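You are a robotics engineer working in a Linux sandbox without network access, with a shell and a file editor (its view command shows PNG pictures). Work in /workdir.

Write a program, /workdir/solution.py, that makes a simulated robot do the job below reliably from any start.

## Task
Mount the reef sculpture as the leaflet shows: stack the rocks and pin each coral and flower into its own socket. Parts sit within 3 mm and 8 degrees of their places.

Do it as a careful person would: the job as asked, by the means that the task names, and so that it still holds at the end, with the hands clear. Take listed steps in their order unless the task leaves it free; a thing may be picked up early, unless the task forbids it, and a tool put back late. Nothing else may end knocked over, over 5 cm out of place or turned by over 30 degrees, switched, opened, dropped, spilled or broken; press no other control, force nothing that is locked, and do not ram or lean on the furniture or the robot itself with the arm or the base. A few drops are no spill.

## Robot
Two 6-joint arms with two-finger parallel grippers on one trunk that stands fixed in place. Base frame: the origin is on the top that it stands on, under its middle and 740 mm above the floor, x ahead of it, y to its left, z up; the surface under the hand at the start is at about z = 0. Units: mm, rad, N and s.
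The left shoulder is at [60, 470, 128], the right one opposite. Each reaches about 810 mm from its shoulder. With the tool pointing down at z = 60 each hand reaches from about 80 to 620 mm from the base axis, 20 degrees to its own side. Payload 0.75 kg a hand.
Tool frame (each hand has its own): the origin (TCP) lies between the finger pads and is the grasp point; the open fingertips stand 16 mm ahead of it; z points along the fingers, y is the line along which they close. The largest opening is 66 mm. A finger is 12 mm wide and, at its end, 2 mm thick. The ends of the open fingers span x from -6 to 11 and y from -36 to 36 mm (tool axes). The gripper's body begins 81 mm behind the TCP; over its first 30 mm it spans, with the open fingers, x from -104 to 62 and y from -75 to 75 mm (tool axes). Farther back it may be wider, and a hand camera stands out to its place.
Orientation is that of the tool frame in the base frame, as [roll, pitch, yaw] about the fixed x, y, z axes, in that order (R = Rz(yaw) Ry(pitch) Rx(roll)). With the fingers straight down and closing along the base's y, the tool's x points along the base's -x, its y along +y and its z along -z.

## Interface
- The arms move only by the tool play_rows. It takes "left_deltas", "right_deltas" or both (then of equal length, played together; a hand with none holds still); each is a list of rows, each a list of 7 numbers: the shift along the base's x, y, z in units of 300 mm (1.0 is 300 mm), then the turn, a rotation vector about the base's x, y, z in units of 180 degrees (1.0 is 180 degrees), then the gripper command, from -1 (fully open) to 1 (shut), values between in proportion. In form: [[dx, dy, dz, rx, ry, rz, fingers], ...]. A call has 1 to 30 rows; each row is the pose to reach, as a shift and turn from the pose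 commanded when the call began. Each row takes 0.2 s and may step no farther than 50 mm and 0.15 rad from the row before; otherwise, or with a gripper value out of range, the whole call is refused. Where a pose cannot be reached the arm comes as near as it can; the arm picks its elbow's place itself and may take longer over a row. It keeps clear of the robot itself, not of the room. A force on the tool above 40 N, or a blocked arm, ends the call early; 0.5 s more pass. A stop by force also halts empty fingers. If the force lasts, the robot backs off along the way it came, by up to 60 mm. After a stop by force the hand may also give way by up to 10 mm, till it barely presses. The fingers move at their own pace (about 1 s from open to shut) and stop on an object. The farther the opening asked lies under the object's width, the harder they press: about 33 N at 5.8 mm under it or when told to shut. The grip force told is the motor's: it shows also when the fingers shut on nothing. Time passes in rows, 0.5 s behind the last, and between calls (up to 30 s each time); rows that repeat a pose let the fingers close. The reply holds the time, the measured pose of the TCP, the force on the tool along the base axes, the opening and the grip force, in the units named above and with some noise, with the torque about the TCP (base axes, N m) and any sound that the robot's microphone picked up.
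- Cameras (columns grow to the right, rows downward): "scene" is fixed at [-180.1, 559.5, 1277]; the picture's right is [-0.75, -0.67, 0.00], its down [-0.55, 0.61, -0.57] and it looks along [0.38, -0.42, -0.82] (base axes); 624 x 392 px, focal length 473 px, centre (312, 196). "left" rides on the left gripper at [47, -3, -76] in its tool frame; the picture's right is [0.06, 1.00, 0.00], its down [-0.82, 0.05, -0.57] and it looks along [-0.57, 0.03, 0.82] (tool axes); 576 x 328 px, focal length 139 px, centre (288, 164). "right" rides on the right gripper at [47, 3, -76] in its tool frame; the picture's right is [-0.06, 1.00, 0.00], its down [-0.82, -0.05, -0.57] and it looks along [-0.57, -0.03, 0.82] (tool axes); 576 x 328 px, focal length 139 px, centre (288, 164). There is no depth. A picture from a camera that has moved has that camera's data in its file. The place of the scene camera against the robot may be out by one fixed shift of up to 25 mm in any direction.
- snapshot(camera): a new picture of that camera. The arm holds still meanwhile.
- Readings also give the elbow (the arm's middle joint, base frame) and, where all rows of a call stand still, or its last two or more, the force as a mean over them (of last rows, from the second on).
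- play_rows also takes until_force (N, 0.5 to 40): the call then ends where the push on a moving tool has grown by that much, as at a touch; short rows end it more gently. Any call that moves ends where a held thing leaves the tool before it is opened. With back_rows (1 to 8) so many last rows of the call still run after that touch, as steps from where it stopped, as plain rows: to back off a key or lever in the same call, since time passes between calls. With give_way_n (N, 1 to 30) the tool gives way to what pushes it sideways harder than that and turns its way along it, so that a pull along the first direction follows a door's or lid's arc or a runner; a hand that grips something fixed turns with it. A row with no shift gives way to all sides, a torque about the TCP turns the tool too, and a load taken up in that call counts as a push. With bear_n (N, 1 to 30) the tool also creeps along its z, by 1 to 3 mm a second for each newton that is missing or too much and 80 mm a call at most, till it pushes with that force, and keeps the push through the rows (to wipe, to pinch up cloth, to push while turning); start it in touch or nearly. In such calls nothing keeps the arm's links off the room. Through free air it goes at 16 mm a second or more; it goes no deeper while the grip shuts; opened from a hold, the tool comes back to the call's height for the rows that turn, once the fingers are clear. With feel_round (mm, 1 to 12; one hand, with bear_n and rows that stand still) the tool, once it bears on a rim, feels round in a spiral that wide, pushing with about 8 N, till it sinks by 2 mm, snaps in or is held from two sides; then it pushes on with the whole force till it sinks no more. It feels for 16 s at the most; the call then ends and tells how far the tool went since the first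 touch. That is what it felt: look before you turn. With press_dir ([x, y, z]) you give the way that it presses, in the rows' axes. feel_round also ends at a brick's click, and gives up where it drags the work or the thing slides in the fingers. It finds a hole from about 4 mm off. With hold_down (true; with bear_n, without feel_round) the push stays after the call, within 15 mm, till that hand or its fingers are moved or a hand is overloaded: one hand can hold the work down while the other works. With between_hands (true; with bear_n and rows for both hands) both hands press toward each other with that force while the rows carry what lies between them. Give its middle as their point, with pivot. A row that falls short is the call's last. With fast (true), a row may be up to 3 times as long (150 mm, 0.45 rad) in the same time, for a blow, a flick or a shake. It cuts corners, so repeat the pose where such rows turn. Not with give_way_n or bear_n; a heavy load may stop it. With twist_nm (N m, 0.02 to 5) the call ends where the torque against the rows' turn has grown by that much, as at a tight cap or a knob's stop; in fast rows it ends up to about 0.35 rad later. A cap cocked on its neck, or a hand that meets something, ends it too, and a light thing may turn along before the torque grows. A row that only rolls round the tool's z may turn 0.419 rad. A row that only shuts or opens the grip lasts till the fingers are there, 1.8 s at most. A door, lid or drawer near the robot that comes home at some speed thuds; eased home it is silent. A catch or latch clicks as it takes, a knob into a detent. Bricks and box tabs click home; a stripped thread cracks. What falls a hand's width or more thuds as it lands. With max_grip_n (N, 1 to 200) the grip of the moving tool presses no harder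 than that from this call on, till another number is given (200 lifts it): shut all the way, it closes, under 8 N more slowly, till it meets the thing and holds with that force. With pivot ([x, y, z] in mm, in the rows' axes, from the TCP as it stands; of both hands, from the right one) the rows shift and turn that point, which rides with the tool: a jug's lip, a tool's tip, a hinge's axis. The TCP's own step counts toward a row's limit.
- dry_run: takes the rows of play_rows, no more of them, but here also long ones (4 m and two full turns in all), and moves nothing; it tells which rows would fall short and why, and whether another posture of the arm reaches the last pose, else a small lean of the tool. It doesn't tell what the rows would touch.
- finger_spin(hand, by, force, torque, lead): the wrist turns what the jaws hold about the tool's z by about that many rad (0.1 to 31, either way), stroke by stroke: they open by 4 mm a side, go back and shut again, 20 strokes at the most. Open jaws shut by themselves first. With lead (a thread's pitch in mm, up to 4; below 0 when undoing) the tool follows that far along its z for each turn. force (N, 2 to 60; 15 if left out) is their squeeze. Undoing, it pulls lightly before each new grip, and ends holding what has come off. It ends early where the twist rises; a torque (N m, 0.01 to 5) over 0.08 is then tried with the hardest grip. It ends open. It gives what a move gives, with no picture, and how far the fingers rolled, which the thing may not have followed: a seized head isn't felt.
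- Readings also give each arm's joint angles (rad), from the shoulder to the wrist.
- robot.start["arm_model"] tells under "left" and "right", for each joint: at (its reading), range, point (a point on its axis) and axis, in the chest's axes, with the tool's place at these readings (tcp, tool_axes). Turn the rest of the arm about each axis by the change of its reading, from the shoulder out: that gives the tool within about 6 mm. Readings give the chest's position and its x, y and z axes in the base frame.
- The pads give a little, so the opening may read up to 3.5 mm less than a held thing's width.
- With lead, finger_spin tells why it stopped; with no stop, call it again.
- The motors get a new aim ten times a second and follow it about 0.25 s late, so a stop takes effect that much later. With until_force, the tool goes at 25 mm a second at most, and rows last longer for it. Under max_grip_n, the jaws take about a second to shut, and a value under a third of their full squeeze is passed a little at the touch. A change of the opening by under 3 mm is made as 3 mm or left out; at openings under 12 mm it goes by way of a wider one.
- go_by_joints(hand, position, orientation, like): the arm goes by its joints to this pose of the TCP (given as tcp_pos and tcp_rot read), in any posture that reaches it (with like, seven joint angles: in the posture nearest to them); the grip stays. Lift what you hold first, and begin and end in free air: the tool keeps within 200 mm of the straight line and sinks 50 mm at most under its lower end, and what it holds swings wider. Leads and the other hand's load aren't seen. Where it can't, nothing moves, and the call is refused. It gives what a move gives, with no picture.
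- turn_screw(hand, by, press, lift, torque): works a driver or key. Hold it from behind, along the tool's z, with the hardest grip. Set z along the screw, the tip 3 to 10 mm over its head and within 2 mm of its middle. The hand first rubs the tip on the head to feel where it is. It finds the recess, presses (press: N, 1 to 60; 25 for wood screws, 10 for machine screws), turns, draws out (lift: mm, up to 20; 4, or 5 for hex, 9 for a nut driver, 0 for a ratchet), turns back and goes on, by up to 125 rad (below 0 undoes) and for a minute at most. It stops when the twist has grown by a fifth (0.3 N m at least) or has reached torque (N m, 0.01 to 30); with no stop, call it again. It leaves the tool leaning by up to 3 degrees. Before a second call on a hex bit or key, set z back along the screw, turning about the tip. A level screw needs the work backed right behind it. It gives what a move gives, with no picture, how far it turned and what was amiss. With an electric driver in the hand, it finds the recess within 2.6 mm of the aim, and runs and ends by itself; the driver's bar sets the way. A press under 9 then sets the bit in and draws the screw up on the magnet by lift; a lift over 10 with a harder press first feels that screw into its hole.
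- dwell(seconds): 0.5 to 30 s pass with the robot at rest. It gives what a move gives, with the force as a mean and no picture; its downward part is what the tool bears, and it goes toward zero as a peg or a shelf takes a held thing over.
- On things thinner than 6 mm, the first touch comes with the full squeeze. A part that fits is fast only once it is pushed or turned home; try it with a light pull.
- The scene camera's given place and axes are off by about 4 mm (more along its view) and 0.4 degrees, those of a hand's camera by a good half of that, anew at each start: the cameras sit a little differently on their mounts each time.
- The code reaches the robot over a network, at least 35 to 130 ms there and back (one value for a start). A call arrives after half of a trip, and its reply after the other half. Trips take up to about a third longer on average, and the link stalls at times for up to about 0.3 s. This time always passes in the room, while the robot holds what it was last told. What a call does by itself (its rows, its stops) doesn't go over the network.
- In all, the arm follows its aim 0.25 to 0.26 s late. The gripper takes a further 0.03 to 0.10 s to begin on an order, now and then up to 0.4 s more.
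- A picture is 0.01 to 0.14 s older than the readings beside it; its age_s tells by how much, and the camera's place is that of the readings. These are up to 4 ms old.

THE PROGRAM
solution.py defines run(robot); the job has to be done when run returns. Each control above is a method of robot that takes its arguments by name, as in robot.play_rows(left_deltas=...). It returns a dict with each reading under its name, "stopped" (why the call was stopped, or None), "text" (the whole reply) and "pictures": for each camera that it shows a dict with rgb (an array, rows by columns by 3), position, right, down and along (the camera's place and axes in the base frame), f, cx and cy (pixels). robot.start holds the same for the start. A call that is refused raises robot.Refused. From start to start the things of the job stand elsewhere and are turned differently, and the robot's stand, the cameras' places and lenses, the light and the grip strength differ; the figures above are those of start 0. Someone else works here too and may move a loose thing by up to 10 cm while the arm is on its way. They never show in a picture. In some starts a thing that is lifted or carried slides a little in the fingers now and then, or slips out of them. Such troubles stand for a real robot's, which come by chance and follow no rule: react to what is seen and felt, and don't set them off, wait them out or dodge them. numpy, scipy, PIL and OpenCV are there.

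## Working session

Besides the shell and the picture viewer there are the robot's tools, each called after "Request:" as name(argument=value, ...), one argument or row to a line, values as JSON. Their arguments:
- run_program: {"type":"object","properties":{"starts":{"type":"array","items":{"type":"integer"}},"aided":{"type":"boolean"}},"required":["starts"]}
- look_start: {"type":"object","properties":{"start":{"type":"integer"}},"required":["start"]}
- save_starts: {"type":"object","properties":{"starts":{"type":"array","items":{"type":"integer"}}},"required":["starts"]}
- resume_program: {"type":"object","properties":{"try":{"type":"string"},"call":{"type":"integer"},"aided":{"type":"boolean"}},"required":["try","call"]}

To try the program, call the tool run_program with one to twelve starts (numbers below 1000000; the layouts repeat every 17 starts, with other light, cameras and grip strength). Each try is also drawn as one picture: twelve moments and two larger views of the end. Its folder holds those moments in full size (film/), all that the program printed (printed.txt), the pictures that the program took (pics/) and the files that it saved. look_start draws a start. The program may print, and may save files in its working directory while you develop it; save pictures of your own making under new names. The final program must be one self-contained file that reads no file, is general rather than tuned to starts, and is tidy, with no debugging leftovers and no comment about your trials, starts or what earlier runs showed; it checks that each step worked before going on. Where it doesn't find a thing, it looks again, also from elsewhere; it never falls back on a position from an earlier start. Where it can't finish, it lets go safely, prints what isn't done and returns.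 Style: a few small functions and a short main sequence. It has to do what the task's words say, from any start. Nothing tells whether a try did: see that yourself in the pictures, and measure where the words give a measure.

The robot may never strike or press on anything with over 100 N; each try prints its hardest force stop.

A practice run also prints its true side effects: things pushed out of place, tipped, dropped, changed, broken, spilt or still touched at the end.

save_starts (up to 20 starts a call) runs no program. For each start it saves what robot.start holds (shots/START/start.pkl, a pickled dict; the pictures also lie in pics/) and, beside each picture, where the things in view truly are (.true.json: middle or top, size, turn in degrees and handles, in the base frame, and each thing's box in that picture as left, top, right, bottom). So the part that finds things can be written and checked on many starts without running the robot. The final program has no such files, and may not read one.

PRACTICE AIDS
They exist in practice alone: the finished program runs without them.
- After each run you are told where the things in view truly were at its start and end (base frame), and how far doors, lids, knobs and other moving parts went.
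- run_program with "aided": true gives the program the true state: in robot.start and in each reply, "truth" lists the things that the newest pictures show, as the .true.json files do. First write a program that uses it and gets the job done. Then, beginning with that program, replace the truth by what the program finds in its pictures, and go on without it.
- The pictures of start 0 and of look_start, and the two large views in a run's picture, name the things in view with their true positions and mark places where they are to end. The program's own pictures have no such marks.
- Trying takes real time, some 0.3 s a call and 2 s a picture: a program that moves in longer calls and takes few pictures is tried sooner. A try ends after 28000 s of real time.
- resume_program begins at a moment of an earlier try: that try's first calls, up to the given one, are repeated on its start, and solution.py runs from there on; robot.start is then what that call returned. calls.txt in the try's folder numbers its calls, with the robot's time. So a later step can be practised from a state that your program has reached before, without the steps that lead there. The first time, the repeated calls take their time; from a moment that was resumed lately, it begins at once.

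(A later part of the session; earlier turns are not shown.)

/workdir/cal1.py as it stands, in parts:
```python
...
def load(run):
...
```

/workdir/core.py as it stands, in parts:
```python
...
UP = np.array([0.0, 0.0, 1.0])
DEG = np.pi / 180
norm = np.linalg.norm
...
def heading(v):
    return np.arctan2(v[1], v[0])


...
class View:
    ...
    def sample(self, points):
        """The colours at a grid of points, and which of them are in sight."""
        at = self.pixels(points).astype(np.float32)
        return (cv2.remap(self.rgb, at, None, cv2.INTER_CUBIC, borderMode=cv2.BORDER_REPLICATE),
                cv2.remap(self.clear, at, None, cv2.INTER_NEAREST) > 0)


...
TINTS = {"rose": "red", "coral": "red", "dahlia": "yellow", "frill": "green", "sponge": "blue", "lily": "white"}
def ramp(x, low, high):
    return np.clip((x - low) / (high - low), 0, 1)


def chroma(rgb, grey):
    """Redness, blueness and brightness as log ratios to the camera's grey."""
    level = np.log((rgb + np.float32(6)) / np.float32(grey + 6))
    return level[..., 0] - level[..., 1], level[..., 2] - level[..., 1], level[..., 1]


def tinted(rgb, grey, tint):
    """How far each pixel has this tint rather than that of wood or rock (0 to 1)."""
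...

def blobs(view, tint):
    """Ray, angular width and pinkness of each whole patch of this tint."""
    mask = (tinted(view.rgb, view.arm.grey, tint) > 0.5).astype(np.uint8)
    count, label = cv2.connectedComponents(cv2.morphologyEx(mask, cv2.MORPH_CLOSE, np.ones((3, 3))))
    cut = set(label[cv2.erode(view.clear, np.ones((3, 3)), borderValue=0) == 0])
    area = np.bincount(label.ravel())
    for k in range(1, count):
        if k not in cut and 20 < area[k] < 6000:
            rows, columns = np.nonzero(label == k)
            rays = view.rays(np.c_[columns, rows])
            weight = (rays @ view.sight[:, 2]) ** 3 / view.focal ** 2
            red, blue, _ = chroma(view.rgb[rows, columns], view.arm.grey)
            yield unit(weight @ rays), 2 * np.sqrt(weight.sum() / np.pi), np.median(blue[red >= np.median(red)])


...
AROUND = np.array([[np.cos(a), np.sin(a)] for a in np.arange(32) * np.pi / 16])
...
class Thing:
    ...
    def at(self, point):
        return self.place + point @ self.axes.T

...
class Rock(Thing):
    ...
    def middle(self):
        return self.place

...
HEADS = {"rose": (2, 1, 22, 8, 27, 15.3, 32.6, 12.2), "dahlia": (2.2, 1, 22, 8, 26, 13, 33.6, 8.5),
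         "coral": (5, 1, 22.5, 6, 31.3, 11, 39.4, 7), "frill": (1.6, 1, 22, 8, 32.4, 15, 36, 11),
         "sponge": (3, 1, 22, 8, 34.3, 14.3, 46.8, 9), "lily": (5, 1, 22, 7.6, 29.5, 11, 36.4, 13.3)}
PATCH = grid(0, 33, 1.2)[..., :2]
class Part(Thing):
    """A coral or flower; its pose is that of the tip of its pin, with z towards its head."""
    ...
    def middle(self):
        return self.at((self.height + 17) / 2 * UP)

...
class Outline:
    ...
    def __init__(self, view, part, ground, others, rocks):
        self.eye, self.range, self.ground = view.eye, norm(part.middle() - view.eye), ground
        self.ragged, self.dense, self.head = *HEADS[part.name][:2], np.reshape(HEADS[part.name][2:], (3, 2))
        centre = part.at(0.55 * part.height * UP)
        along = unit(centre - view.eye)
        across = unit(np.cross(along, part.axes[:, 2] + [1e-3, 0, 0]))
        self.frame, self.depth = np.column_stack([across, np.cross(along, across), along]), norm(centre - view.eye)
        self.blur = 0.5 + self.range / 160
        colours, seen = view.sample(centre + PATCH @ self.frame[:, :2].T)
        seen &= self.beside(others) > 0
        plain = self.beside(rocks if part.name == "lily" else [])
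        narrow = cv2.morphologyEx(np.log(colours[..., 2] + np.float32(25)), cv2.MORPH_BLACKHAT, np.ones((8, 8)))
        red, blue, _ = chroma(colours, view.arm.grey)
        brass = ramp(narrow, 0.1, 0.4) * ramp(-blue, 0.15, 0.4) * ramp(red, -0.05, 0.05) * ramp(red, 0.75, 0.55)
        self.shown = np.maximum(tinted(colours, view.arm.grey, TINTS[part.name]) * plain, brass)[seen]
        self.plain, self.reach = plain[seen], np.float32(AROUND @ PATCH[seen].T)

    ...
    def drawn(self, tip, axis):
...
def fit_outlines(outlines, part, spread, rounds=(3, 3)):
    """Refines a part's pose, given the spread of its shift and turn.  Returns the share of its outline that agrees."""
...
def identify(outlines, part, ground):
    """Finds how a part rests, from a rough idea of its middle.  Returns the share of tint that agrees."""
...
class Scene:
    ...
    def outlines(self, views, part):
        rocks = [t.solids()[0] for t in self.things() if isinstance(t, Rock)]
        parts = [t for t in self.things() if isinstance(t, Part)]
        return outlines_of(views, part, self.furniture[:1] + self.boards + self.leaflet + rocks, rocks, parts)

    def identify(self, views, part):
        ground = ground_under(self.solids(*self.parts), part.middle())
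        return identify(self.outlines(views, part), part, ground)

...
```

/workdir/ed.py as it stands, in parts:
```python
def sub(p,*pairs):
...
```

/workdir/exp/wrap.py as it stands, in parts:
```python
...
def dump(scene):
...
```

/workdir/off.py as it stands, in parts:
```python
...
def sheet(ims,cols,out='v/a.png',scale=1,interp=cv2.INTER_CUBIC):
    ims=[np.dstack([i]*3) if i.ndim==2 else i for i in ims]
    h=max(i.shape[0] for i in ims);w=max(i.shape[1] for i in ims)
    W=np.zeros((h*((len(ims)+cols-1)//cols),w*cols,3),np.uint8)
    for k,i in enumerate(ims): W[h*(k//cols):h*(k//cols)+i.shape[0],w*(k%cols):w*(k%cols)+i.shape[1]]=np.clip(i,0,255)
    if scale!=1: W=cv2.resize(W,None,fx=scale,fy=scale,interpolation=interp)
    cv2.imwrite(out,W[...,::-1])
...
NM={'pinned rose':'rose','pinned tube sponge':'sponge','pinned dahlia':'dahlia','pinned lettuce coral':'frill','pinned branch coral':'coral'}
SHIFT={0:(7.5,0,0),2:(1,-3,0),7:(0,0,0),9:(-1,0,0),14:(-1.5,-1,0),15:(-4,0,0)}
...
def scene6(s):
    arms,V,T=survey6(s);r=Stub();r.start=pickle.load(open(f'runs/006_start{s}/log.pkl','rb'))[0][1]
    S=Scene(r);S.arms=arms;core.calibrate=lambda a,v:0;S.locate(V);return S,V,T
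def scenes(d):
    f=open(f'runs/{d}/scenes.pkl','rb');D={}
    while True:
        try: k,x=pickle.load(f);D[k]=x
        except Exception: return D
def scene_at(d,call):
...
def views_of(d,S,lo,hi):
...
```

```bash
cd /workdir && cat src/70_act.py src/90_main.py; cat learn.py; cat off.py; cat exp/wrap.py; cat build.sh show.sh ed.py
```

```text
# ---------------------------------------------------------------- going and looking

def park(scene, arm):
    goal = arm.joints([300, 470 * arm.sign, 260], tool(0, 0))
    if abs(goal - arm.q).max() > 0.12:
        arm.travel(route(scene, arm, goal))


def go(scene, arm, goal):
    """Takes an arm to these readings, once the other one is out of the way."""
    park(scene, scene.arms[arm is scene.arms[0]])
    arm.travel(route(scene, arm, goal))


def look_from(scene, arm, stations):
    views = []
    for q in stations:
        go(scene, arm, q)
        views.append(arm.look())
    return views


def survey(scene):
    """Looks over the table with the free hands."""
    views = []
    for arm in scene.arms:
        if not arm.held:
            arm.opening = WIDE
            views += look_from(scene, arm, [arm.joints([x, y * arm.sign, z], tool(-yaw * arm.sign * DEG, pitch * DEG))
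                                            for x, y, z, yaw, pitch in LOOKOUTS])
    scene.locate(views)
    scene.fresh = True
    for seat in scene.seats:
        for thing in scene.things():
            if (not seat.thing and not thing.mounted and thing.name == seat.name
                    and norm(thing.place - seat.pose[0]) < 5):
                is_seated(scene, thing, seat, views)


def look_around(scene, point, count=3):
    """Close pictures of a point, by the arm on its side."""
    arm = min(scene.arms, key=lambda a: norm(a.shoulder - point) + 0.2 * norm(a.pose()[0] - point))
    arm.opening = WIDE
    return look_from(scene, arm, plan_looks(scene, arm, point, count))


def examine(scene, thing):
    """Measures from close by how a loose thing rests, and its neighbours too."""
    views = look_around(scene, thing.middle())
    if isinstance(thing, Rock):
        found = thing.refit(scene, views, at_rest(thing, 3))
    else:
        guess = thing.middle()
        others = [part for part in scene.parts if part is not thing]
        spots = [place for kind, place, _ in coloured_spots(views, 2) if TINTS[kind] == TINTS[thing.name]
                 and norm(place - guess) < min([50] + [norm(place - part.middle()) for part in others])]
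        trials = []
        for middle in spots[:2] + [guess]:
            thing.place = thing.place + middle - thing.middle()
            trials.append((scene.identify(views, thing), thing.pose))
            if trials[-1][0] > 0.6:
                break
        agreement, thing.pose = max(trials, key=lambda trial: trial[0])
        found = agreement > 0.4
        for part in others:
            if not part.mounted and norm(part.middle() - thing.middle()) < 70:
                before = part.pose
                if len(scene.outlines(views, part)) < 2 or scene.identify(views, part) < 0.4:
                    part.pose = before
    note("examined", thing.name, found, thing.place, round(np.arccos(thing.axes[2, 2]) / DEG), round(heading(thing.axes[:, 2]) / DEG))  #D
    if not found:
        raise Trouble(f"the {thing.name} is not where it was")


# ---------------------------------------------------------------- handling things

HOVER = 35.0
SEARCH = [(0, 0), (0, 0), (2.5, 0), (-2.5, 0), (0, 2.5), (0, -2.5), (4.5, 0), (-4.5, 0)]


def check_hold(scene, arm, view):
    """Makes sure that the thing is still in the fingers, and measures how it sits there."""
    thing = arm.held
    if arm.width < thing.width - 12:
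        arm.held = None
        raise Trouble(f"the {thing.name} has slipped out")
    thing.pose = beyond(view.tool, arm.hold)
    spread = np.kron(np.eye(2), rot_z(heading(view.tool[1][:, 1]))) * [0.7, 1.2, 4.0, 0.05, 0.02, 0.02]
    if thing.refit(scene, [view], spread):
        note("      hold", thing.place - beyond(view.tool, arm.hold)[0], turn_of(within(view.tool, thing.pose)[1] @ arm.hold[1].T) / DEG, arm.width)  #D
        arm.hold = within(view.tool, thing.pose)
    else:
        note("      hold not seen")  #D


def pick(scene, thing, seat):
    scene.fresh = False
    examine(scene, thing)
    arm, hold, thing.pose = plan_grip(scene, thing, seat)
    arm.opening = min(thing.width + OPEN_BY, WIDE)
    place, axes = holder(thing.pose, hold)
    go(scene, arm, arm.joints(place + HOVER * UP, axes))
    expected = thing.place
    if not thing.refit(scene, [arm.look()], at_rest(thing, 3)) or norm(thing.place - expected) > 8:
        raise Trouble(f"the {thing.name} is not where it was")
    place, axes = holder(thing.pose, hold)
    arm.settle(place + 20 * UP, axes, 1.5)
    arm.failed.append(arm.joints(place, axes))
    if norm(arm.settle(place, axes, 0.9)) > 4:
        raise Trouble(f"the fingers do not get to the {thing.name}")
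    note("      at grip", arm.pose()[0] - place)  #D
    arm.grip(0)
    if abs(arm.width - thing.width) > 7:
        raise Trouble(f"the fingers missed the {thing.name}")
    arm.failed.pop()
    offset, turn = within(arm.pose(), thing.pose)
    arm.held, arm.hold, arm.origin = thing, (offset - (offset + thing.grip * turn[:, 2]) * [0, 1, 0], turn), thing.pose
    arm.creep(arm.pose()[0] + 16 * UP, axes, 3.0)
    arm.creep(place + HOVER * UP, axes, 6.0)
    check_hold(scene, arm, arm.look())


def lower(arm, place, axes):
    """Lowers the tool gently to a pose; returns by how much it is held up."""
    short = arm.creep(place, axes, 2.5, learn=False)[2]
    return short if short < 0.5 else arm.creep(place - 3 * UP, axes, learn=False)[2] - 3


def let_go(arm, by):
    """Eases off, opens the fingers and draws them up."""
    width = arm.width
    arm.ease()
    arm.grip(min(width + by, WIDE))
    arm.held = None
    place, axes = arm.pose()
    arm.creep(place + HOVER * UP, axes, 5.0, learn=False)


def sighted(scene, arm, seat):
    """Takes a picture of the held thing and its seat.  Returns the seat's pose as seen there, or None."""
    view, rock = arm.look(), copy(seat.rock)
    check_hold(scene, arm, view)
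    rings = fit_rings([view], rock, np.diag([2, 2, 0.5, 0.002, 0.002, 0.01]))
    note("      seat", rings, rock.at(seat.point) - seat.pose[0])  #D
    if isinstance(arm.held, Rock):
        return (rock.at(seat.point), rock.axes) if rings else None
    ring = ring_near([view], rock.at(seat.point + PIN * UP), 3.0)
    note("      ring", None if ring is None else ring - PIN * UP - seat.pose[0])  #D
    return None if ring is None else (ring - PIN * UP, rock.axes)


def over(arm, target, height, aside=0.0):
    """The tool's pose that has the held thing so high above a target pose."""
    return holder((target[0] + height * UP + aside, target[1]), arm.hold)


def sight_seat(scene, arm, seat, turn):
    """Brings the held thing over its seat and returns the seat's pose as seen from there."""
    target, seen = beyond(seat.pose, (0 * UP, rot_z(turn))), None
    go(scene, arm, arm.joints(*over(arm, target, arm.held.entry + 34)))
    for height in (arm.held.entry + 16, None):
        seen = sighted(scene, arm, seat) or seen
        target = beyond(seen, (0 * UP, rot_z(turn))) if seen else target
        if height and (seen or scene.fresh):
            arm.settle(*over(arm, target, height), 1.5)
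    if not (seen or scene.fresh):
        raise Trouble(f"the place of the {seat.name} is not where it was")
    return target


def set_in(scene, arm, seat, turn, short):
    """Feels the held thing into its seat and lets go."""
    thing, target = arm.held, sight_seat(scene, arm, seat, turn)
    forwards = rot_z(heading(-over(arm, target, 0)[1][:, 0]))
    for step in SEARCH:
        aside = forwards[:, :2] @ step
        miss = arm.settle(*over(arm, target, thing.entry + 3, aside))
        high = thing.entry - 7 + lower(arm, *over(arm, target, thing.entry - 7, aside))
        note("      over", step, miss, "then", arm.pose()[0] - over(arm, target, 0, aside)[0])  #D
        if high < thing.entry - 4:
            high = short + lower(arm, *over(arm, target, short, aside))
            note("      in", arm.pose()[0] - over(arm, target, short, aside)[0])  #D
        if high < thing.entry - 6.5:
            thing.pose = target
            return let_go(arm, RELEASE_BY)
        arm.look()  #D
        arm.creep(*over(arm, target, thing.entry + 9, aside), learn=False)
        check_hold(scene, arm, arm.look())
    arm.creep(*over(arm, target, thing.entry + 25), learn=False)
    raise Trouble(f"the {thing.name} does not go in")


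def put_down(scene, arm, seat):
    """Sets a rock back where it was; lays a part on the table, where it can be gripped for its seat."""
    thing = arm.held
    pose = rest = arm.origin
    if isinstance(thing, Part):
        score, way = plan_lay(scene, arm, thing, arm.hold, resting_places(scene, thing, seat))
        note("lay", score, way and way[1][0])  #D
        if score > -np.inf:
            pose, rest = way
    place, axes = holder(pose, arm.hold)
    go(scene, arm, arm.joints(place + HOVER * UP, axes))
    arm.settle(place + 8 * UP, axes, 1.5)
    lower(arm, place, axes)
    thing.pose = rest
    let_go(arm, OPEN_BY)


def is_seated(scene, thing, seat, views):
    """Measures whether a thing sits in its seat, and notes it."""
    thing.pose = seat.pose
    if isinstance(thing, Rock):
        rock = copy(seat.rock)
        spread = np.diag([2, 2, 2, 0.02, 0.02, 0.02])
        there = rock.refit(scene, views, at_rest(rock, 2)) and thing.refit(scene, views, spread)
        offset, turn = within((rock.at(seat.point), rock.axes), thing.pose)
        thing.pose = beyond(seat.pose, (offset, turn))
        note("seated", thing.name, there, offset, turn_of(turn) / DEG)  #D
        thing.mounted = there and norm(offset) < 2.5 and norm(turn_of(turn)) < 4 * DEG
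    else:
        there = thing.refit(scene, views, np.diag([0.6, 0.6, 3, 0.01, 0.01, 0]))
        note("seated", thing.name, there, thing.place - seat.pose[0])  #D
        thing.mounted = there and thing.place[2] - seat.pose[0][2] < 2.5
        thing.pose = seat.pose if thing.mounted else thing.pose
    seat.thing = thing if thing.mounted else None
    return thing.mounted


# ---------------------------------------------------------------- the job

def thing_for(scene, seat):
    """The loose thing for a seat; parts of one kind are shared out so that they travel least sideways."""
    if seat.name not in TINTS:
        return next(rock for rock in scene.rocks if rock.name == seat.name)
    seats = [s for s in scene.seats if s.name == seat.name and not s.thing]
    parts = [p for p in scene.parts if p.name == seat.name and not p.mounted]
    cost = np.subtract.outer([s.pose[0][1] for s in seats], [p.place[1] for p in parts]) ** 2
    for i, j in zip(*linear_sum_assignment(cost)):
        if seats[i] is seat:
            return parts[j]
    raise Trouble(f"no loose {seat.name} is in sight")


def advance(scene, seat, regrip):
    """Takes the next step towards filling a seat."""
    arm = next((arm for arm in scene.arms if arm.held), None)
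    if arm is None:
        return pick(scene, thing_for(scene, seat), seat)
    thing = arm.held
    score, way = plan_seat(scene, arm, thing, arm.hold, seat)
    note("seat plan", score, way)  #D
    if score < -8 or regrip:
        return put_down(scene, arm, seat)
    set_in(scene, arm, seat, *way)
    if not (isinstance(thing, Part) and is_seated(scene, thing, seat, [arm.look()])
            or is_seated(scene, thing, seat, look_around(scene, thing.middle()))):
        raise Trouble(f"the {thing.name} does not sit right")


def inspect(scene):
    """Looks the finished sculpture over from close by."""
    views = []
    for seat in reversed([seat for seat in scene.seats if seat.thing]):
        thing = seat.thing
        if isinstance(thing, Part) and sum(outline.range < 150 for outline in scene.outlines(views, thing)) < 2:
            views += look_around(scene, thing.middle(), 2)
    faults = [seat.name for seat in scene.seats if seat.thing and not is_seated(scene, seat.thing, seat, views)]
    if faults:
        raise Trouble(f"out of place: {', '.join(faults)}")


def back_off(scene):
    """After trouble: frees empty fingers and lifts the hands."""
    for arm in scene.arms:
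        if arm.held and arm.width < arm.held.width - 12:
            arm.held = None
        if not arm.held and arm.opening < 1:
            arm.grip(min(max(arm.width + OPEN_BY, 46), WIDE))
        place, axes = arm.pose()
        if place[2] < 150:
            arm.creep(place + 25 * UP, axes, 6.0, learn=False)
            arm.travel([raised(arm, arm.q, rise) for rise in np.linspace(0, 175 - place[2], 4)[1:]])


def next_seat(scene):
    """The rocks come first, then the sockets from below and from the far side; those that gave trouble wait."""
    waiting = [seat for seat in scene.seats if not seat.thing]
    if waiting and waiting[0].name not in TINTS:
        return waiting[0]
    return min(waiting, key=lambda s: (s.misses // 3, scene.rocks.index(s.rock), -s.point[0]), default=None)


def run(robot):
    scene = Scene(robot)
    for arm in scene.arms:
        arm.anchor()
    lost, seat, troubles, misses = True, None, 0, 0
    while troubles < 5:
        try:
            if lost:
                back_off(scene)
                survey(scene)
                lost = False
            if not any(arm.held for arm in scene.arms):
                seat, misses = next_seat(scene), 0
                if seat is None:
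                    inspect(scene)
                    break
                note("=====", seat.name, seat.rock.name, seat.point)  #D
            dump(scene)  #D
            advance(scene, seat, misses > 1)
        except (Trouble, robot.Refused) as trouble:
            note("TROUBLE", trouble)  #D
            dump(scene)  #D
            lost, troubles, misses = True, troubles + 1, misses + 1
            if seat:
                seat.misses += 1
    for arm in scene.arms:
        park(scene, arm)
    robot.snapshot(camera="scene")  #D
    note("open", [seat.name for seat in scene.seats if not seat.thing])  #D
from off import *
import copy as cp
core.note=lambda *a:0
D={}
for d in sys.argv[1:]:
    sc=scenes(d);ks=sorted(sc);S=scene_at(d,ks[0]);V=views_of(d,S,0,9999);last={}
    # standing parts: until they are first touched; seated parts: from then on
    T0={str(t['centre']):t for k in V if k<=101 for t in V[k].truth or []}
    for p in S.parts:
        t=[t for t in T0.values() if NM.get(t['name'])==p.name and norm(np.array(t['centre'])[:2]-p.middle()[:2])<22]
        if p.name=='lily':
            if p.axes[2,2]<0.99: continue
            z=7 if p.place[2]>4 else 0
        else:
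            if not t or t[0].get('tilt',t[0].get('tilted',0)) not in (0,None): continue
            z=t[0]['centre'][2]-p.height/2
            if min(abs(z),abs(z-7))>1.1: continue
            z=7 if z>4 else 0
        p.pose=np.r_[p.middle()[:2],z],np.eye(3)
        gone=min([k for k in ks if not any(n==p.name and norm(pl[:2]-p.place[:2])<25 and not m and i not in [a['held'] for a in sc[k]['arms']] for i,(n,pl,ax,m) in enumerate(sc[k]['things']))]+[9999])
        vs=[v for k,v in V.items() if k<gone-12]
        o=S.outlines(vs,p)
        if len(o)>2: D.setdefault(p.name,[]).append((p.place.copy(),o,False))
    E=scene_at(d,ks[-1])
    for i,s in enumerate(E.seats[2:]):
        if s.thing:
            since=min(k for k in ks if sc[k]['seats'][i+2][3] is not None);s.thing.pose=s.pose
            vs=[v for k,v in V.items() if k>since and v.width>60]
            o=E.outlines(vs,s.thing)+E.outlines([v for v in vs if (v.eye-s.thing.middle())[2]<0.65*norm(v.eye-s.thing.middle())],s.thing)
            if o: D.setdefault(s.name,[]).append((s.pose[0].copy(),o,True))
    print(d,{k:len(v) for k,v in D.items()},list(T0.values())[3])
pickle.dump(D,open('v/learn.pkl','wb'))
import pickle,os,time,sys
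from core import *
np.set_printoptions(precision=2,suppress=True,linewidth=170)
def sheet(ims,cols,out='v/a.png',scale=1,interp=cv2.INTER_CUBIC):
    ims=[np.dstack([i]*3) if i.ndim==2 else i for i in ims]
    h=max(i.shape[0] for i in ims);w=max(i.shape[1] for i in ims)
    W=np.zeros((h*((len(ims)+cols-1)//cols),w*cols,3),np.uint8)
    for k,i in enumerate(ims): W[h*(k//cols):h*(k//cols)+i.shape[0],w*(k%cols):w*(k%cols)+i.shape[1]]=np.clip(i,0,255)
    if scale!=1: W=cv2.resize(W,None,fx=scale,fy=scale,interpolation=interp)
    cv2.imwrite(out,W[...,::-1])
class Stub: pass
def survey6(s,fresh=False):
    L=pickle.load(open(f'runs/006_start{s}/log.pkl','rb'));r=Stub();r.start=L[0][1]
    arms=[Arm(r,h) for h in ('left','right')];f=f'v/cal{s}.npy'
    if os.path.exists(f) and not fresh:
        for a,e in zip(arms,np.load(f)): a.errors=e
    V=[View(arms[e[1]=='right'],e[2]['pictures'][e[1]]) for e in L if e[0]=='snap' and e[1]!='scene']
    if not arms[0].errors.any():
        t=time.time();calibrate(arms,V);np.save(f,[a.errors for a in arms]);print('cal',s,time.time()-t)
        for a in arms: print(a.errors*np.r_[[57.3]*6,1,1,1,57.3,57.3,1,1,1,[57.3]*3])
    truth={}
    for e in L:
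        if e[0]=='snap':
            for t in e[2].get('truth') or []: truth[str(t['centre'])]=t
    return arms,V,list(truth.values())
def setgrey(arms,V):
    for a in arms:
        c=[x.sample(grid([350,-40,42],25,5)) for x in V if x.arm is a];a.grey=np.median(np.vstack([k[s] for k,s in c]),0)
NM={'pinned rose':'rose','pinned tube sponge':'sponge','pinned dahlia':'dahlia','pinned lettuce coral':'frill','pinned branch coral':'coral'}
SHIFT={0:(7.5,0,0),2:(1,-3,0),7:(0,0,0),9:(-1,0,0),14:(-1.5,-1,0),15:(-4,0,0)}
def readlog(d):
    f=open(f'runs/{d}/log.pkl','rb');L=[]
    while True:
        try: e=pickle.load(f)
        except Exception: return L
        L.append(e)
def pics(r):
    return {**r,'pictures':{k:{**p,'rgb':cv2.imdecode(p['rgb'],-1)} for k,p in (r.get('pictures') or {}).items()}}
def logviews(d,cal=None):
    L=readlog(d);r=Stub();r.start=pics(L[0][2]);arms=[Arm(r,h) for h in ('left','right')];V={}
    for a,e in zip(arms,np.load(f'runs/{d}/cal.npy') if cal is None else cal): a.errors=e
    for k,(n,kw,rep) in enumerate(L):
        if 'left_tcp_pos' in rep:
            for a in arms: a.read(rep)
        if n=='snapshot' and kw['camera']!='scene':
            V[k]=View(arms[kw['camera']=='right'],pics(rep)['pictures'][kw['camera']]);V[k].poses=[(*a.pose(),a.width,a.q) for a in arms];V[k].truth=rep.get('truth')
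    return arms,V,L
import core
def note(*a): print(*[round(float(x),2) if isinstance(x,(float,np.floating)) else x for x in a])
core.note=note
def scene6(s):
    arms,V,T=survey6(s);r=Stub();r.start=pickle.load(open(f'runs/006_start{s}/log.pkl','rb'))[0][1]
    S=Scene(r);S.arms=arms;core.calibrate=lambda a,v:0;S.locate(V);return S,V,T
def scenes(d):
    f=open(f'runs/{d}/scenes.pkl','rb');D={}
    while True:
        try: k,x=pickle.load(f);D[k]=x
        except Exception: return D
def scene_at(d,call):
    D=scenes(d);x=D[max(k for k in D if k<=call)]
    r=Stub();r.start=pics(pickle.load(open(f'runs/{d}/log.pkl','rb'))[2]);S=Scene(r)
    T=list(S.rocks)+[Part(n,p,a) for n,p,a,m in x['things'][3:]]
    for t,(n,p,a,m) in zip(T,x['things']): t.place,t.axes,t.mounted=p,a,m
    S.parts=T[3:]
    for a,v in zip(S.arms,x['arms']): vars(a).update(v);a.held=None if v['held'] is None else T[v['held']]
    S.seats=[Seat(n,S.rocks[k],p) for n,k,p,t in x['seats']]
    for s,(n,k,p,t) in zip(S.seats,x['seats']): s.thing=None if t is None else T[t]
    for k,l in x['solids'].items():
        o=[]
        for v in l: s=Solid.__new__(Solid);vars(s).update(v);o.append(s)
        setattr(S,k,o)
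    return S
def views_of(d,S,lo,hi):
    V={};keep=[(a.q,a.width) for a in S.arms];f=open(f'runs/{d}/log.pkl','rb')
    for k in range(hi+1):
        try: n,kw,rep=pickle.load(f)
        except Exception: break
        if 'left_tcp_pos' in rep:
            for a in S.arms: a.read(rep)
        if k>=lo and n=='snapshot' and kw['camera']!='scene':
            V[k]=View(S.arms[kw['camera']=='right'],pics(rep)['pictures'][kw['camera']]);V[k].truth=rep.get('truth')
    for a,(q,w) in zip(S.arms,keep): a.q,a.width=q,w
    return V
def crop(v,p,half=30,n=200):
    along=unit(p-v.eye);ac=unit(np.cross(along,UP));dn=np.cross(along,ac)
    t=np.linspace(-half,half,n);P=p+t[None,:,None]*ac+t[:,None,None]*dn
    return v.sample(P)[0]


# ---- development wrapper
import pickle, sys, os, time as _time, traceback
np.set_printoptions(precision=1, suppress=True, linewidth=200)
class Log:
    now = 0.0
    count = 0
    def __init__(s, robot):
        s.r = robot; s.Refused = robot.Refused; s.start = robot.start
        s.f = open("log.pkl", "wb"); s.put("start", {}, robot.start)
    def put(s, name, kw, reply):
        r = dict(reply)
        r["pictures"] = {k: {**p, "rgb": cv2.imencode(".png", np.ascontiguousarray(p["rgb"], np.uint8))[1]} for k, p in (r.get("pictures") or {}).items()}
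        pickle.dump((name, kw, r), s.f); s.f.flush()
    def __getattr__(s, name):
        def f(**kw):
            Log.count += 1
            try: r = getattr(s.r, name)(**kw)
            except s.Refused as e:
                s.put(name, kw, {"refused": str(e)}); raise
            Log.now = r.get("time", Log.now); s.put(name, kw, r); return r
        return f
def note(*a):
    print(f"[{Log.count} {Log.now:.0f}s]", *[round(float(x), 2) if isinstance(x, (float, np.floating)) else x for x in a])
_run = run
def run(robot):
    old = sys.stdout; sys.stdout = open("out.txt", "w", buffering=1)
    try: _run(Log(robot))
    except Exception: traceback.print_exc(file=sys.stdout)
    sys.stdout = old
    print("".join(open("out.txt").readlines()[-3:])[-400:])
def dump(scene):
    things = [*scene.rocks, *scene.parts] + [a.held for a in scene.arms if a.held and a.held not in scene.parts and a.held not in scene.rocks]
    ix = lambda t: None if t is None else things.index(t)
    d = dict(things=[(t.name, t.place, t.axes, t.mounted) for t in things],
             arms=[{**{k: v for k, v in vars(a).items() if k not in ("robot", "held")}, "held": ix(a.held)} for a in scene.arms],
             seats=[(s.name, scene.rocks.index(s.rock), s.point, ix(s.thing)) for s in scene.seats],
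             solids={k: [vars(s) for s in getattr(scene, k)] for k in ("furniture", "boards", "leaflet")})
    with open("scenes.pkl", "ab") as f: pickle.dump((Log.count, d), f)
#!/bin/bash
cd /workdir; cat src/[0-9]*.py > core.py
if [ "$1" = dev ]; then cat core.py exp/wrap.py > solution.py; fi
if [ "$1" = final ]; then grep -v '#D$' core.py > solution.py; fi
#!/bin/bash
grep -v '^\[[0-9]* [0-9]*s\] \(rose\|coral\|dahlia\|frill\|sponge\|lily\|board\|leaflet\|base\|middle rock\|peak rock\) ' runs/$1/out.txt | sed 's/np.float64(\([^)]*\))/\1/g; s/ [0-9]*s\]/]/; s/  */ /g' | cut -c1-170
def sub(p,*pairs):
    import glob
    p=glob.glob(f'/workdir/src/{p}*')[0];s=open(p).read()
    for a,b in zip(pairs[::2],pairs[1::2]):
        if isinstance(a,tuple):
            i=s.index(a[0]);j=s.index(a[1],i+1) if a[1] else len(s);s=s[:i]+b+s[j:]
        else:
            assert s.count(a)==1,(p,s.count(a),a);s=s.replace(a,b)
    open(p,'w').write(s)
```

```bash
cd /workdir && export OMP_NUM_THREADS=1 OPENBLAS_NUM_THREADS=1 && ./build.sh && cat > fith.py <<'EOF'
from off import *
from scipy.optimize import least_squares
core.note=lambda *a:0
D=pickle.load(open('v/learn.pkl','rb'))
kinds=sys.argv[1:] or list(D)
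for kind in kinds:
    inst=D[kind]
    x0=np.array(HEADS[kind],float)
    P=[Part(kind,p.copy(),np.eye(3)) for p,o,s in inst]
    def seth(x):
        for p,O,s in inst:
            for o in O: o.ragged,o.dense,o.head=x[0],x[1],x[2:8].reshape(3,2)
    x=x0.copy()
    for it in range(3):
        seth(x)
        for part,(p,O,s) in zip(P,inst):
            fit_outlines(O,part,np.diag([2,2,0.01,1e-4,1e-4,0]) if not s else np.diag([.7,.7,.01,1e-4,1e-4,0]),(3,))
        def res(x):
            seth(x)
            return np.r_[np.concatenate([(o.drawn(part.place,UP)-o.shown)/o.blur**1.5 for part,(p,O,s) in zip(P,inst) for o in O]),(x-x0)*0.3]
        lo=x0-[9,9,3,9,9,9,9,9];lo[0]=0.3;lo[1]=0.4;hi=x0+9;hi[1]=1.001
        r=least_squares(res,x,bounds=(lo,hi),diff_step=3e-3,max_nfev=8);x=r.x
    seth(x)
    print(kind,np.round(x,1).tolist(),len(inst),[ (round(min(o.range for o in O)),s) for p,O,s in inst])
    out=[]
    for part,(p,O,s) in zip(P,inst):
        z=part.place[2];a=fit_outlines(O,part,np.diag([1,1,3,.01,.01,0]),(4,4));out.append((round(a,2),round(part.place[2]-z,1)))
    print('   ',[tuple(map(float,o)) for o in out])
EOF
time python fith.py
```

```text
coral [5.5, 0.9, 22.0, 6.3, 30.4, 10.5, 34.2, 10.2] 9 [(139, False), (121, False), (190, True), (249, False), (198, False), (225, False), (258, False), (231, False), (226, False)]
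    [(0.76, -0.6), (0.76, -0.7), (0.73, 3.6), (0.79, 0.1), (0.76, -0.1), (0.77, 0.4), (0.81, -0.2), (0.83, -1.0), (0.74, -0.7)]
sponge [3.5, 1.0, 22.5, 9.3, 35.3, 15.4, 42.2, 12.0] 10 [(136, False), (125, False), (133, False), (173, True), (202, True), (207, False), (238, False), (208, False), (213, False), (114, False)]
    [(0.83, 0.1), (0.84, 0.2), (0.82, 0.3), (0.88, 0.2), (0.84, 0.5), (0.89, 0.9), (0.81, 2.2), (0.89, 0.9), (0.85, -1.6), (0.89, -0.3)]
rose [2.4, 0.9, 22.0, 7.8, 25.8, 15.0, 29.1, 12.2] 13 [(174, False), (124, False), (125, False), (126, False), (134, True), (226, True), (127, False), (149, False), (131, False), (275, False), (188, False), (133, False), (248, False)]
    [(0.91, 0.2), (0.9, -0.2), (0.9, -0.6), (0.9, -0.4), (0.91, 0.4), (0.92, 0.3), (0.9, 0.5), (0.88, 0.6), (0.11, -7.9), (0.84, 1.4), (0.75, 0.6), (0.86, -0.2), (0.92, -0.3)]
dahlia [2.7, 1.0, 21.9, 8.1, 25.5, 13.2, 34.1, 9.1] 9 [(132, False), (123, False), (182, True), (170, True), (245, False), (190, False), (194, False), (151, False), (262, False)]
    [(0.9, -0.5), (0.87, -0.5), (0.82, 1.5), (0.85, 0.7), (0.89, 0.4), (0.86, 0.3), (0.88, -0.9), (0.89, -0.1), (0.87, 0.1)]
frill [2.6, 1.0, 23.8, 6.9, 31.0, 15.7, 36.5, 10.8] 13 [(139, False), (134, False), (123, False), (137, True), (202, True), (93, False), (295, False), (134, False), (216, True), (233, False), (131, False), (89, False), (215, True)]
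    [(0.87, -0.3), (0.91, -0.7), (0.9, -0.5), (0.81, 0.1), (0.9, -0.1), (0.9, 0.0), (0.84, 0.5), (0.9, 0.1), (0.77, 1.0), (0.9, -0.5), (0.9, -0.3), (0.9, 0.3), (0.73, -0.2)]
lily [6.3, 0.8, 22.6, 6.2, 29.8, 10.4, 37.2, 14.7] 3 [(178, False), (202, False), (178, False)]
    [(0.38, 0.7), (0.73, -0.6), (0.75, -0.7)]
real	0m26.042s
user	0m25.283s
sys	0m0.712s
```

```bash
cd /workdir && export OMP_NUM_THREADS=1 OPENBLAS_NUM_THREADS=1 && python - <<'EOF'
from ed import sub
sub('40',('HEADS = {','PATCH ='),'''HEADS = {"rose": (2.4, 0.9, 22, 7.8, 25.8, 15, 29.1, 12.2), "dahlia": (2.7, 1, 22, 8.1, 25.5, 13.2, 34.1, 9.1),
         "coral": (5.5, 0.9, 22, 6.3, 30.4, 10.5, 34.2, 10.2), "frill": (2.6, 1, 23.8, 6.9, 31, 15.7, 36.5, 10.8),
         "sponge": (3.5, 1, 22.5, 9.3, 35.3, 15.4, 42.2, 12), "lily": (6.3, 0.8, 22.6, 6.2, 29.8, 10.4, 37.2, 14.7)}
''')
EOF
./build.sh; cat >> off.py <<'EOF'
def ovis(S,v,part,scale=4):
    """picture | shown | drawn of a part in one view"""
    os_=S.outlines([v],part)
    if not os_: return None
    o=os_[0];centre=o.eye+o.frame[:,2]*o.depth
    rgb,seen=v.sample(centre+PATCH@o.frame[:,:2].T)
    xy=np.linalg.lstsq(AROUND,o.reach,rcond=None)[0].T;ij=np.rint((xy-PATCH[0,0])/1.2).astype(int)
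    A=np.zeros((*PATCH.shape[:2],3));A[...,2]=90
    A[ij[:,0],ij[:,1]]=np.c_[o.shown,o.drawn(part.place,part.axes[:,2]),0*o.shown]*255
    t=lambda a:cv2.resize(np.ascontiguousarray(np.swapaxes(a,0,1)).astype(np.float32),None,fx=scale,fy=scale,interpolation=cv2.INTER_CUBIC)
    return np.hstack([t(rgb),t(A)])
EOF
cat > t7.py <<'EOF'
from off import *
core.note=lambda *a:0
ims=[]
for d in ['011_start7','011_start4','010_start3']:
    ks=sorted(scenes(d));S=scene_at(d,ks[0]);V=views_of(d,S,0,9999)
    p=[p for p in S.parts if p.name=='lily'][0]
    vs=sorted(V.values(),key=lambda v:norm(v.eye-p.middle()))
    print(d,p.place,p.axes[:,2],S.identify(list(V.values()),p),p.place,p.axes[:,2])
    k=[i for i in (ovis(S,v,p,3) for v in vs[:30]) if i is not None][:6]
    ims+=k+[np.zeros((10,10,3))]*(6-len(k))
sheet(ims,3)
EOF
python t7.py
```

```text
011_start7 [ 394.55 -527.43   -0.75] [0. 0. 1.] 0.3825395796731804 [ 394.27 -528.26   -0.16] [-0. -0.  1.]
011_start4 [ 315.38 -162.4     6.98] [0. 0. 1.] 0.7297792195726215 [ 316.47 -163.77    6.85] [-0.  0.  1.]
010_start3 [ 322.46 -164.34    6.88] [0. 0. 1.] 0.7537556289599354 [ 323.24 -165.01    6.67] [0. 0. 1.]
```

View /workdir/v/a.png

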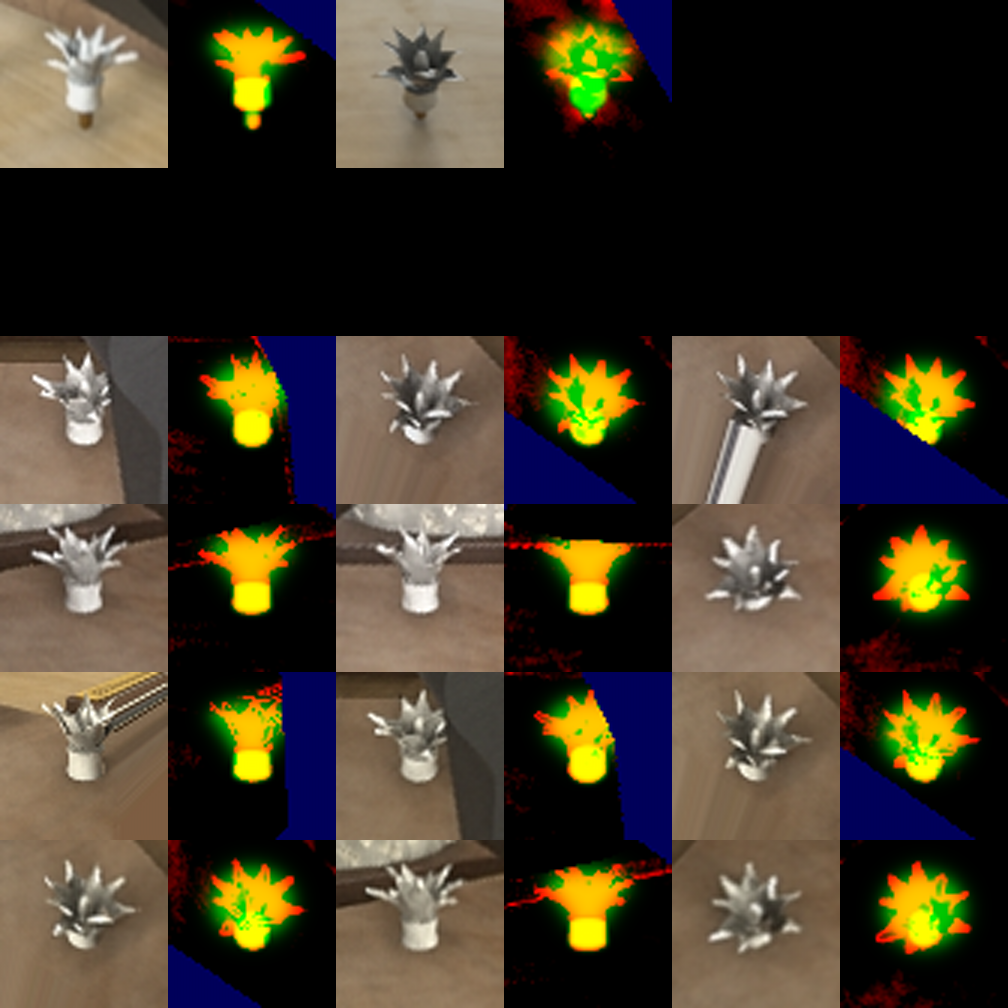

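```bash
cd /workdir && export OMP_NUM_THREADS=1 OPENBLAS_NUM_THREADS=1 && cat > t8.py <<'EOF'
from off import *
core.note=lambda *a:0
ims=[]
for s in (0,2,7,9,14,15):
    S,V,T=scene6(s)
    L=[p for p in S.parts if p.name=='lily']
    if not L: print(s,'no lily');continue
    p=L[0];print(s,p.place,p.axes[:,2],S.identify(V,p))
    vs=sorted(V,key=lambda v:norm(v.eye-p.middle()))
    k=[i for i in (ovis(S,v,p,2.2) for v in vs[:30]) if i is not None][:4]
    ims+=k+[np.zeros((10,10,3))]*(4-len(k))
    pickle.dump((p.pose,),open(f'v/lily{s}.pkl','wb'))
sheet(ims,4)
EOF
time python t8.py
```

```text
0 [ 444.02 -484.58   -0.11] [0. 0. 1.] 0.6334529746329819
2 [ 313.63 -270.12    6.88] [0. 0. 1.] 0.7685535645805124
7 [ 393.44 -529.     -0.02] [0. 0. 1.] 0.6471045214948018
9 [ 512.86 -447.3    17.94] [ 0.45 -0.89 -0.  ] 0.6769085810014639
14 [ 315.85 -268.57    6.91] [0. 0. 1.] 0.6545776900778312
15 [ 312.73 -267.7     6.85] [0. 0. 1.] 0.7497345658740046
real	2m58.102s
user	3m0.888s
sys	0m2.182s
```

View /workdir/v/a.png

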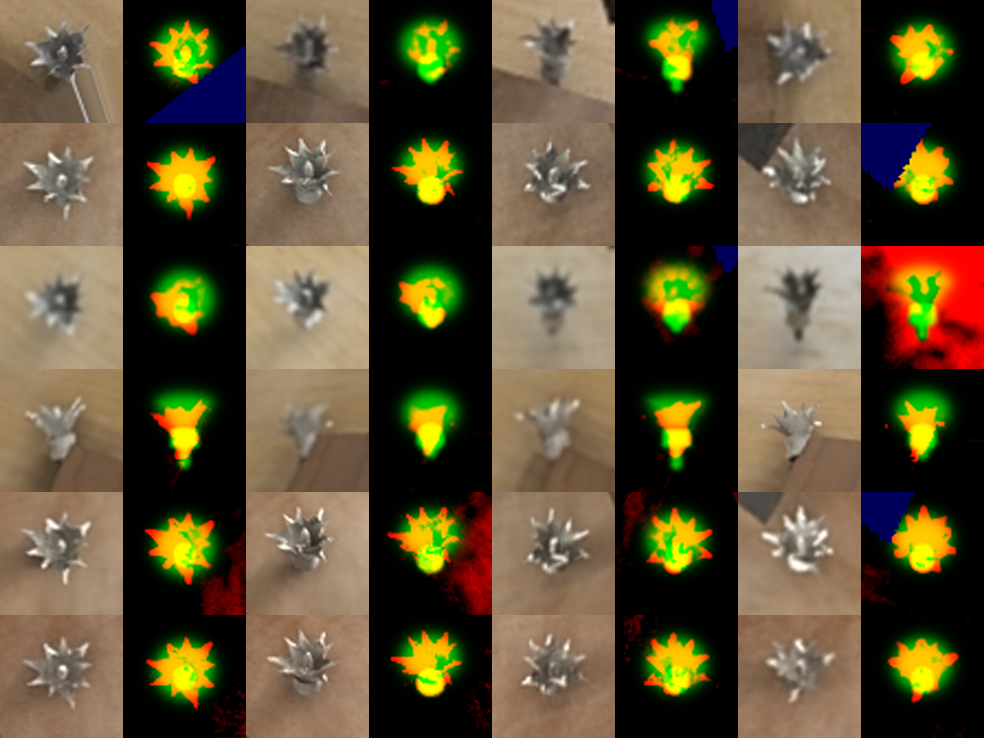

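```bash
cd /workdir && export OMP_NUM_THREADS=1 OPENBLAS_NUM_THREADS=1 && python - <<'EOF'
from ed import sub
sub('40','''        self.shown = np.maximum(tinted(colours, view.arm.grey, TINTS[part.name]) * plain, brass)[seen]
''','''        tint = standing_out(colours, view.arm.grey) if part.name == "lily" else tinted(colours, view.arm.grey, TINTS[part.name])
        self.shown = np.maximum(tint * plain, brass)[seen]
''')
sub('30','''def blobs(view, tint):''','''def standing_out(rgb, grey):
    """How far each pixel is paler, darker or lighter than what lies behind it (0 to 1)."""
    (red, blue, light), behind = chroma(rgb, grey), chroma(cv2.medianBlur(rgb, 41), grey)
    paler = 1 - (np.hypot(red, blue) + 0.03) / (np.hypot(*behind[:2]) + 0.03)
    return ramp(np.hypot(np.maximum(paler, 0), 0.8 * (light - behind[2])), 0.25, 0.55) * ramp(paler, -0.9, -0.4)


def blobs(view, tint):''')
EOF
./build.sh; cat >> off.py <<'EOF'
def cached6(s):
    f=f'v/scene6_{s}.pkl'
    if not os.path.exists(f):
        S,V,T=scene6(s)
        for a in S.arms: a.robot=None
        pickle.dump((S,V,T),open(f,'wb'))
    return pickle.load(open(f,'rb'))
EOF
sed -i 's/S,V,T=scene6(s)/S,V,T=cached6(s)/' t8.py; time python t8.py; df -h . | tail -1
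```

```text
0 [ 445.05 -484.59   -0.06] [0. 0. 1.] 0.8051383806086304
2 [ 314.62 -270.43    6.9 ] [0. 0. 1.] 0.801200405789457
7 [ 393.58 -529.47   -0.04] [-0.  0.  1.] 0.7549945521443387
9 [ 518.99 -449.02    2.49] [ 0.21 -0.78  0.59] 0.6971622759159409
14 [ 317.45 -267.67    6.88] [0. 0. 1.] 0.7890765568439791
15 [ 314.16 -267.69    6.84] [0. 0. 1.] 0.7876009518600472
/dev/vda        252G  3.0G   79G   4% /
real	3m13.868s
user	3m17.168s
sys	0m2.191s
```

View /workdir/v/a.png

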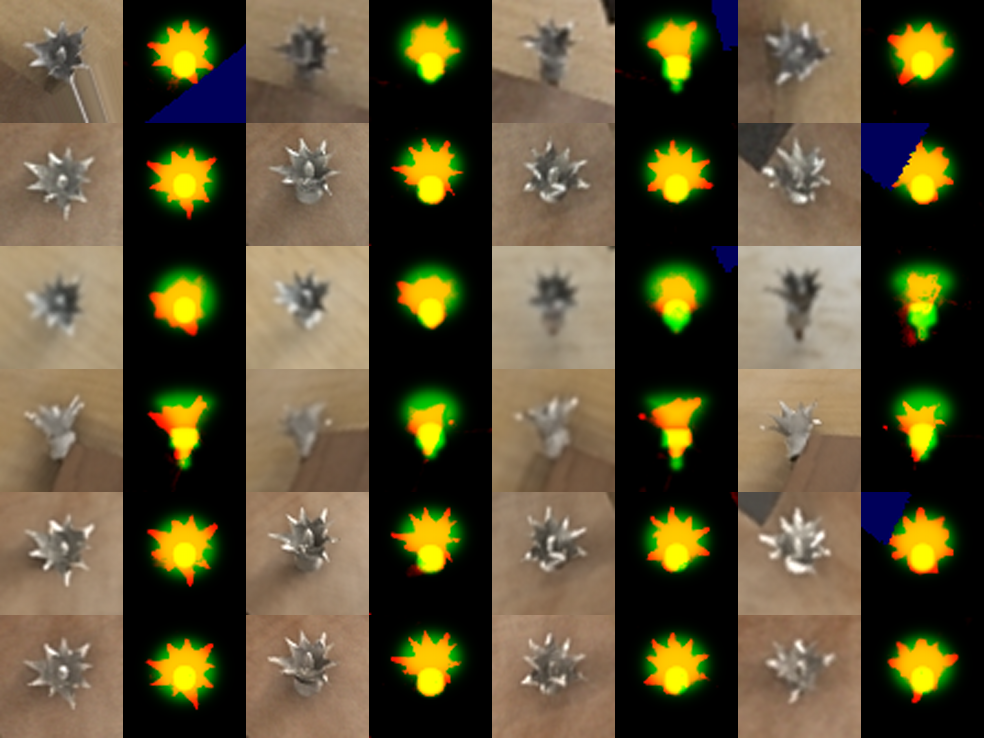

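```bash
cd /workdir && export OMP_NUM_THREADS=1 OPENBLAS_NUM_THREADS=1 && cat > t9.py <<'EOF'
from off import *
core.note=lambda *a:0
for s in (0,2,7,9,14,15):
    S,V,T=cached6(s)
    print('start',s,len(S.parts))
    for p in S.parts:
        t=[t for t in T if NM.get(t['name'])==p.name and norm(np.array(t['centre'])[:2]+SHIFT[s][:2]-p.middle()[:2])<30]
        tilt=round(np.arccos(p.axes[2,2])/DEG)
        if not t: 
            if p.name!='lily': print('   no truth',p.name,p.place,tilt)
            continue
        t=t[0];tt=t.get('tilt') or 0
        if tt>5 or tilt>5: print('  ',p.name,'mine',p.at(p.height/2*UP),tilt,round(heading(p.axes[:,2])/DEG),'| truth',t['centre'],tt,t.get('yaw'),t['size'], '<<<' if abs(tt-tilt)>12 else '')
EOF
python t9.py
```

```text
start 0 16
   dahlia mine [329.36 482.35  15.83] 90 -93 | truth [316.0, 485.0, 16.0] 90 0.0 [34.0, 34.0, 38.0] 
   no truth sponge [ 249.99 -266.83    6.87] 0
   coral mine [437.19 444.95  20.24] 180 92 | truth [427.0, 451.0, 20.0] 180 -103.0 [34.0, 34.0, 41.0] 
   no truth rose [ 655.89 -338.39   -0.09] 0
   no truth dahlia [ 334.98 -576.12   -0.08] 0
start 2 17
   no truth dahlia [ 462.71 -348.65    6.77] 0
   no truth sponge [ 238.57 -269.07    6.97] 0
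   no truth rose [ 640.71 -330.61   -0.19] 0
   coral mine [403.79 394.87  15.65] 90 94 | truth [398.0, 400.0, 10.0] 66 171.0 [34.0, 34.0, 41.0] <<<
start 7 17
   no truth rose [ 469.56 -339.13    6.99] 0
   coral mine [274.24 460.29  10.54] 66 151 | truth [280.0, 460.0, 10.0] 66 39.0 [34.0, 34.0, 41.0] 
   dahlia mine [304.86 442.43  18.65] 180 139 | truth [309.0, 444.0, 19.0] 180 9.0 [34.0, 34.0, 38.0] 
   no truth dahlia [ 495.14 -534.83   -0.24] 0
   no truth sponge [ 103.01 -336.47    0.13] 0
start 9 17
   dahlia mine [254.34 494.06  12.44] 58 -35 | truth [252.0, 493.0, 12.0] 58 84.0 [34.0, 34.0, 38.0] 
   no truth sponge [ 238.96 -264.45    6.78] 0
   no truth rose [ 434.89 -476.97   -0.17] 0
start 14 17
   sponge mine [ 545.94 -419.47   11.85] 68 152 | truth [540.0, -408.0, 11.0] 68 75.0 [34.0, 34.0, 50.0] 
   no truth sponge [ 241.42 -268.3     6.94] 0
   no truth rose [ 402.43 -530.72   -0.08] 0
   coral mine [223.   398.56  15.93] 90 105 | truth [219.0, 400.0, 10.0] 66 56.0 [34.0, 34.0, 41.0] <<<
   rose mine [ 166.61 -394.36   16.71] 180 -178 | truth [170.0, -392.0, 17.0] 180 -25.0 [34.0, 34.0, 34.0] 
start 15 17
   no truth sponge [ 498.34 -152.15   -0.17] 0
   no truth dahlia [ 464.21 -344.21    6.85] 0
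   coral mine [ 282.62 -536.43   10.81] 66 -158 | truth [292.0, -534.0, 10.0] 66 -104.0 [34.0, 34.0, 41.0] 
   rose mine [ 323.58 -522.9    16.61] 180 -64 | truth [331.0, -522.0, 17.0] 180 67.0 [34.0, 34.0, 34.0] 
   no truth rose [ 481.52 -550.14   -0.19] 0
```

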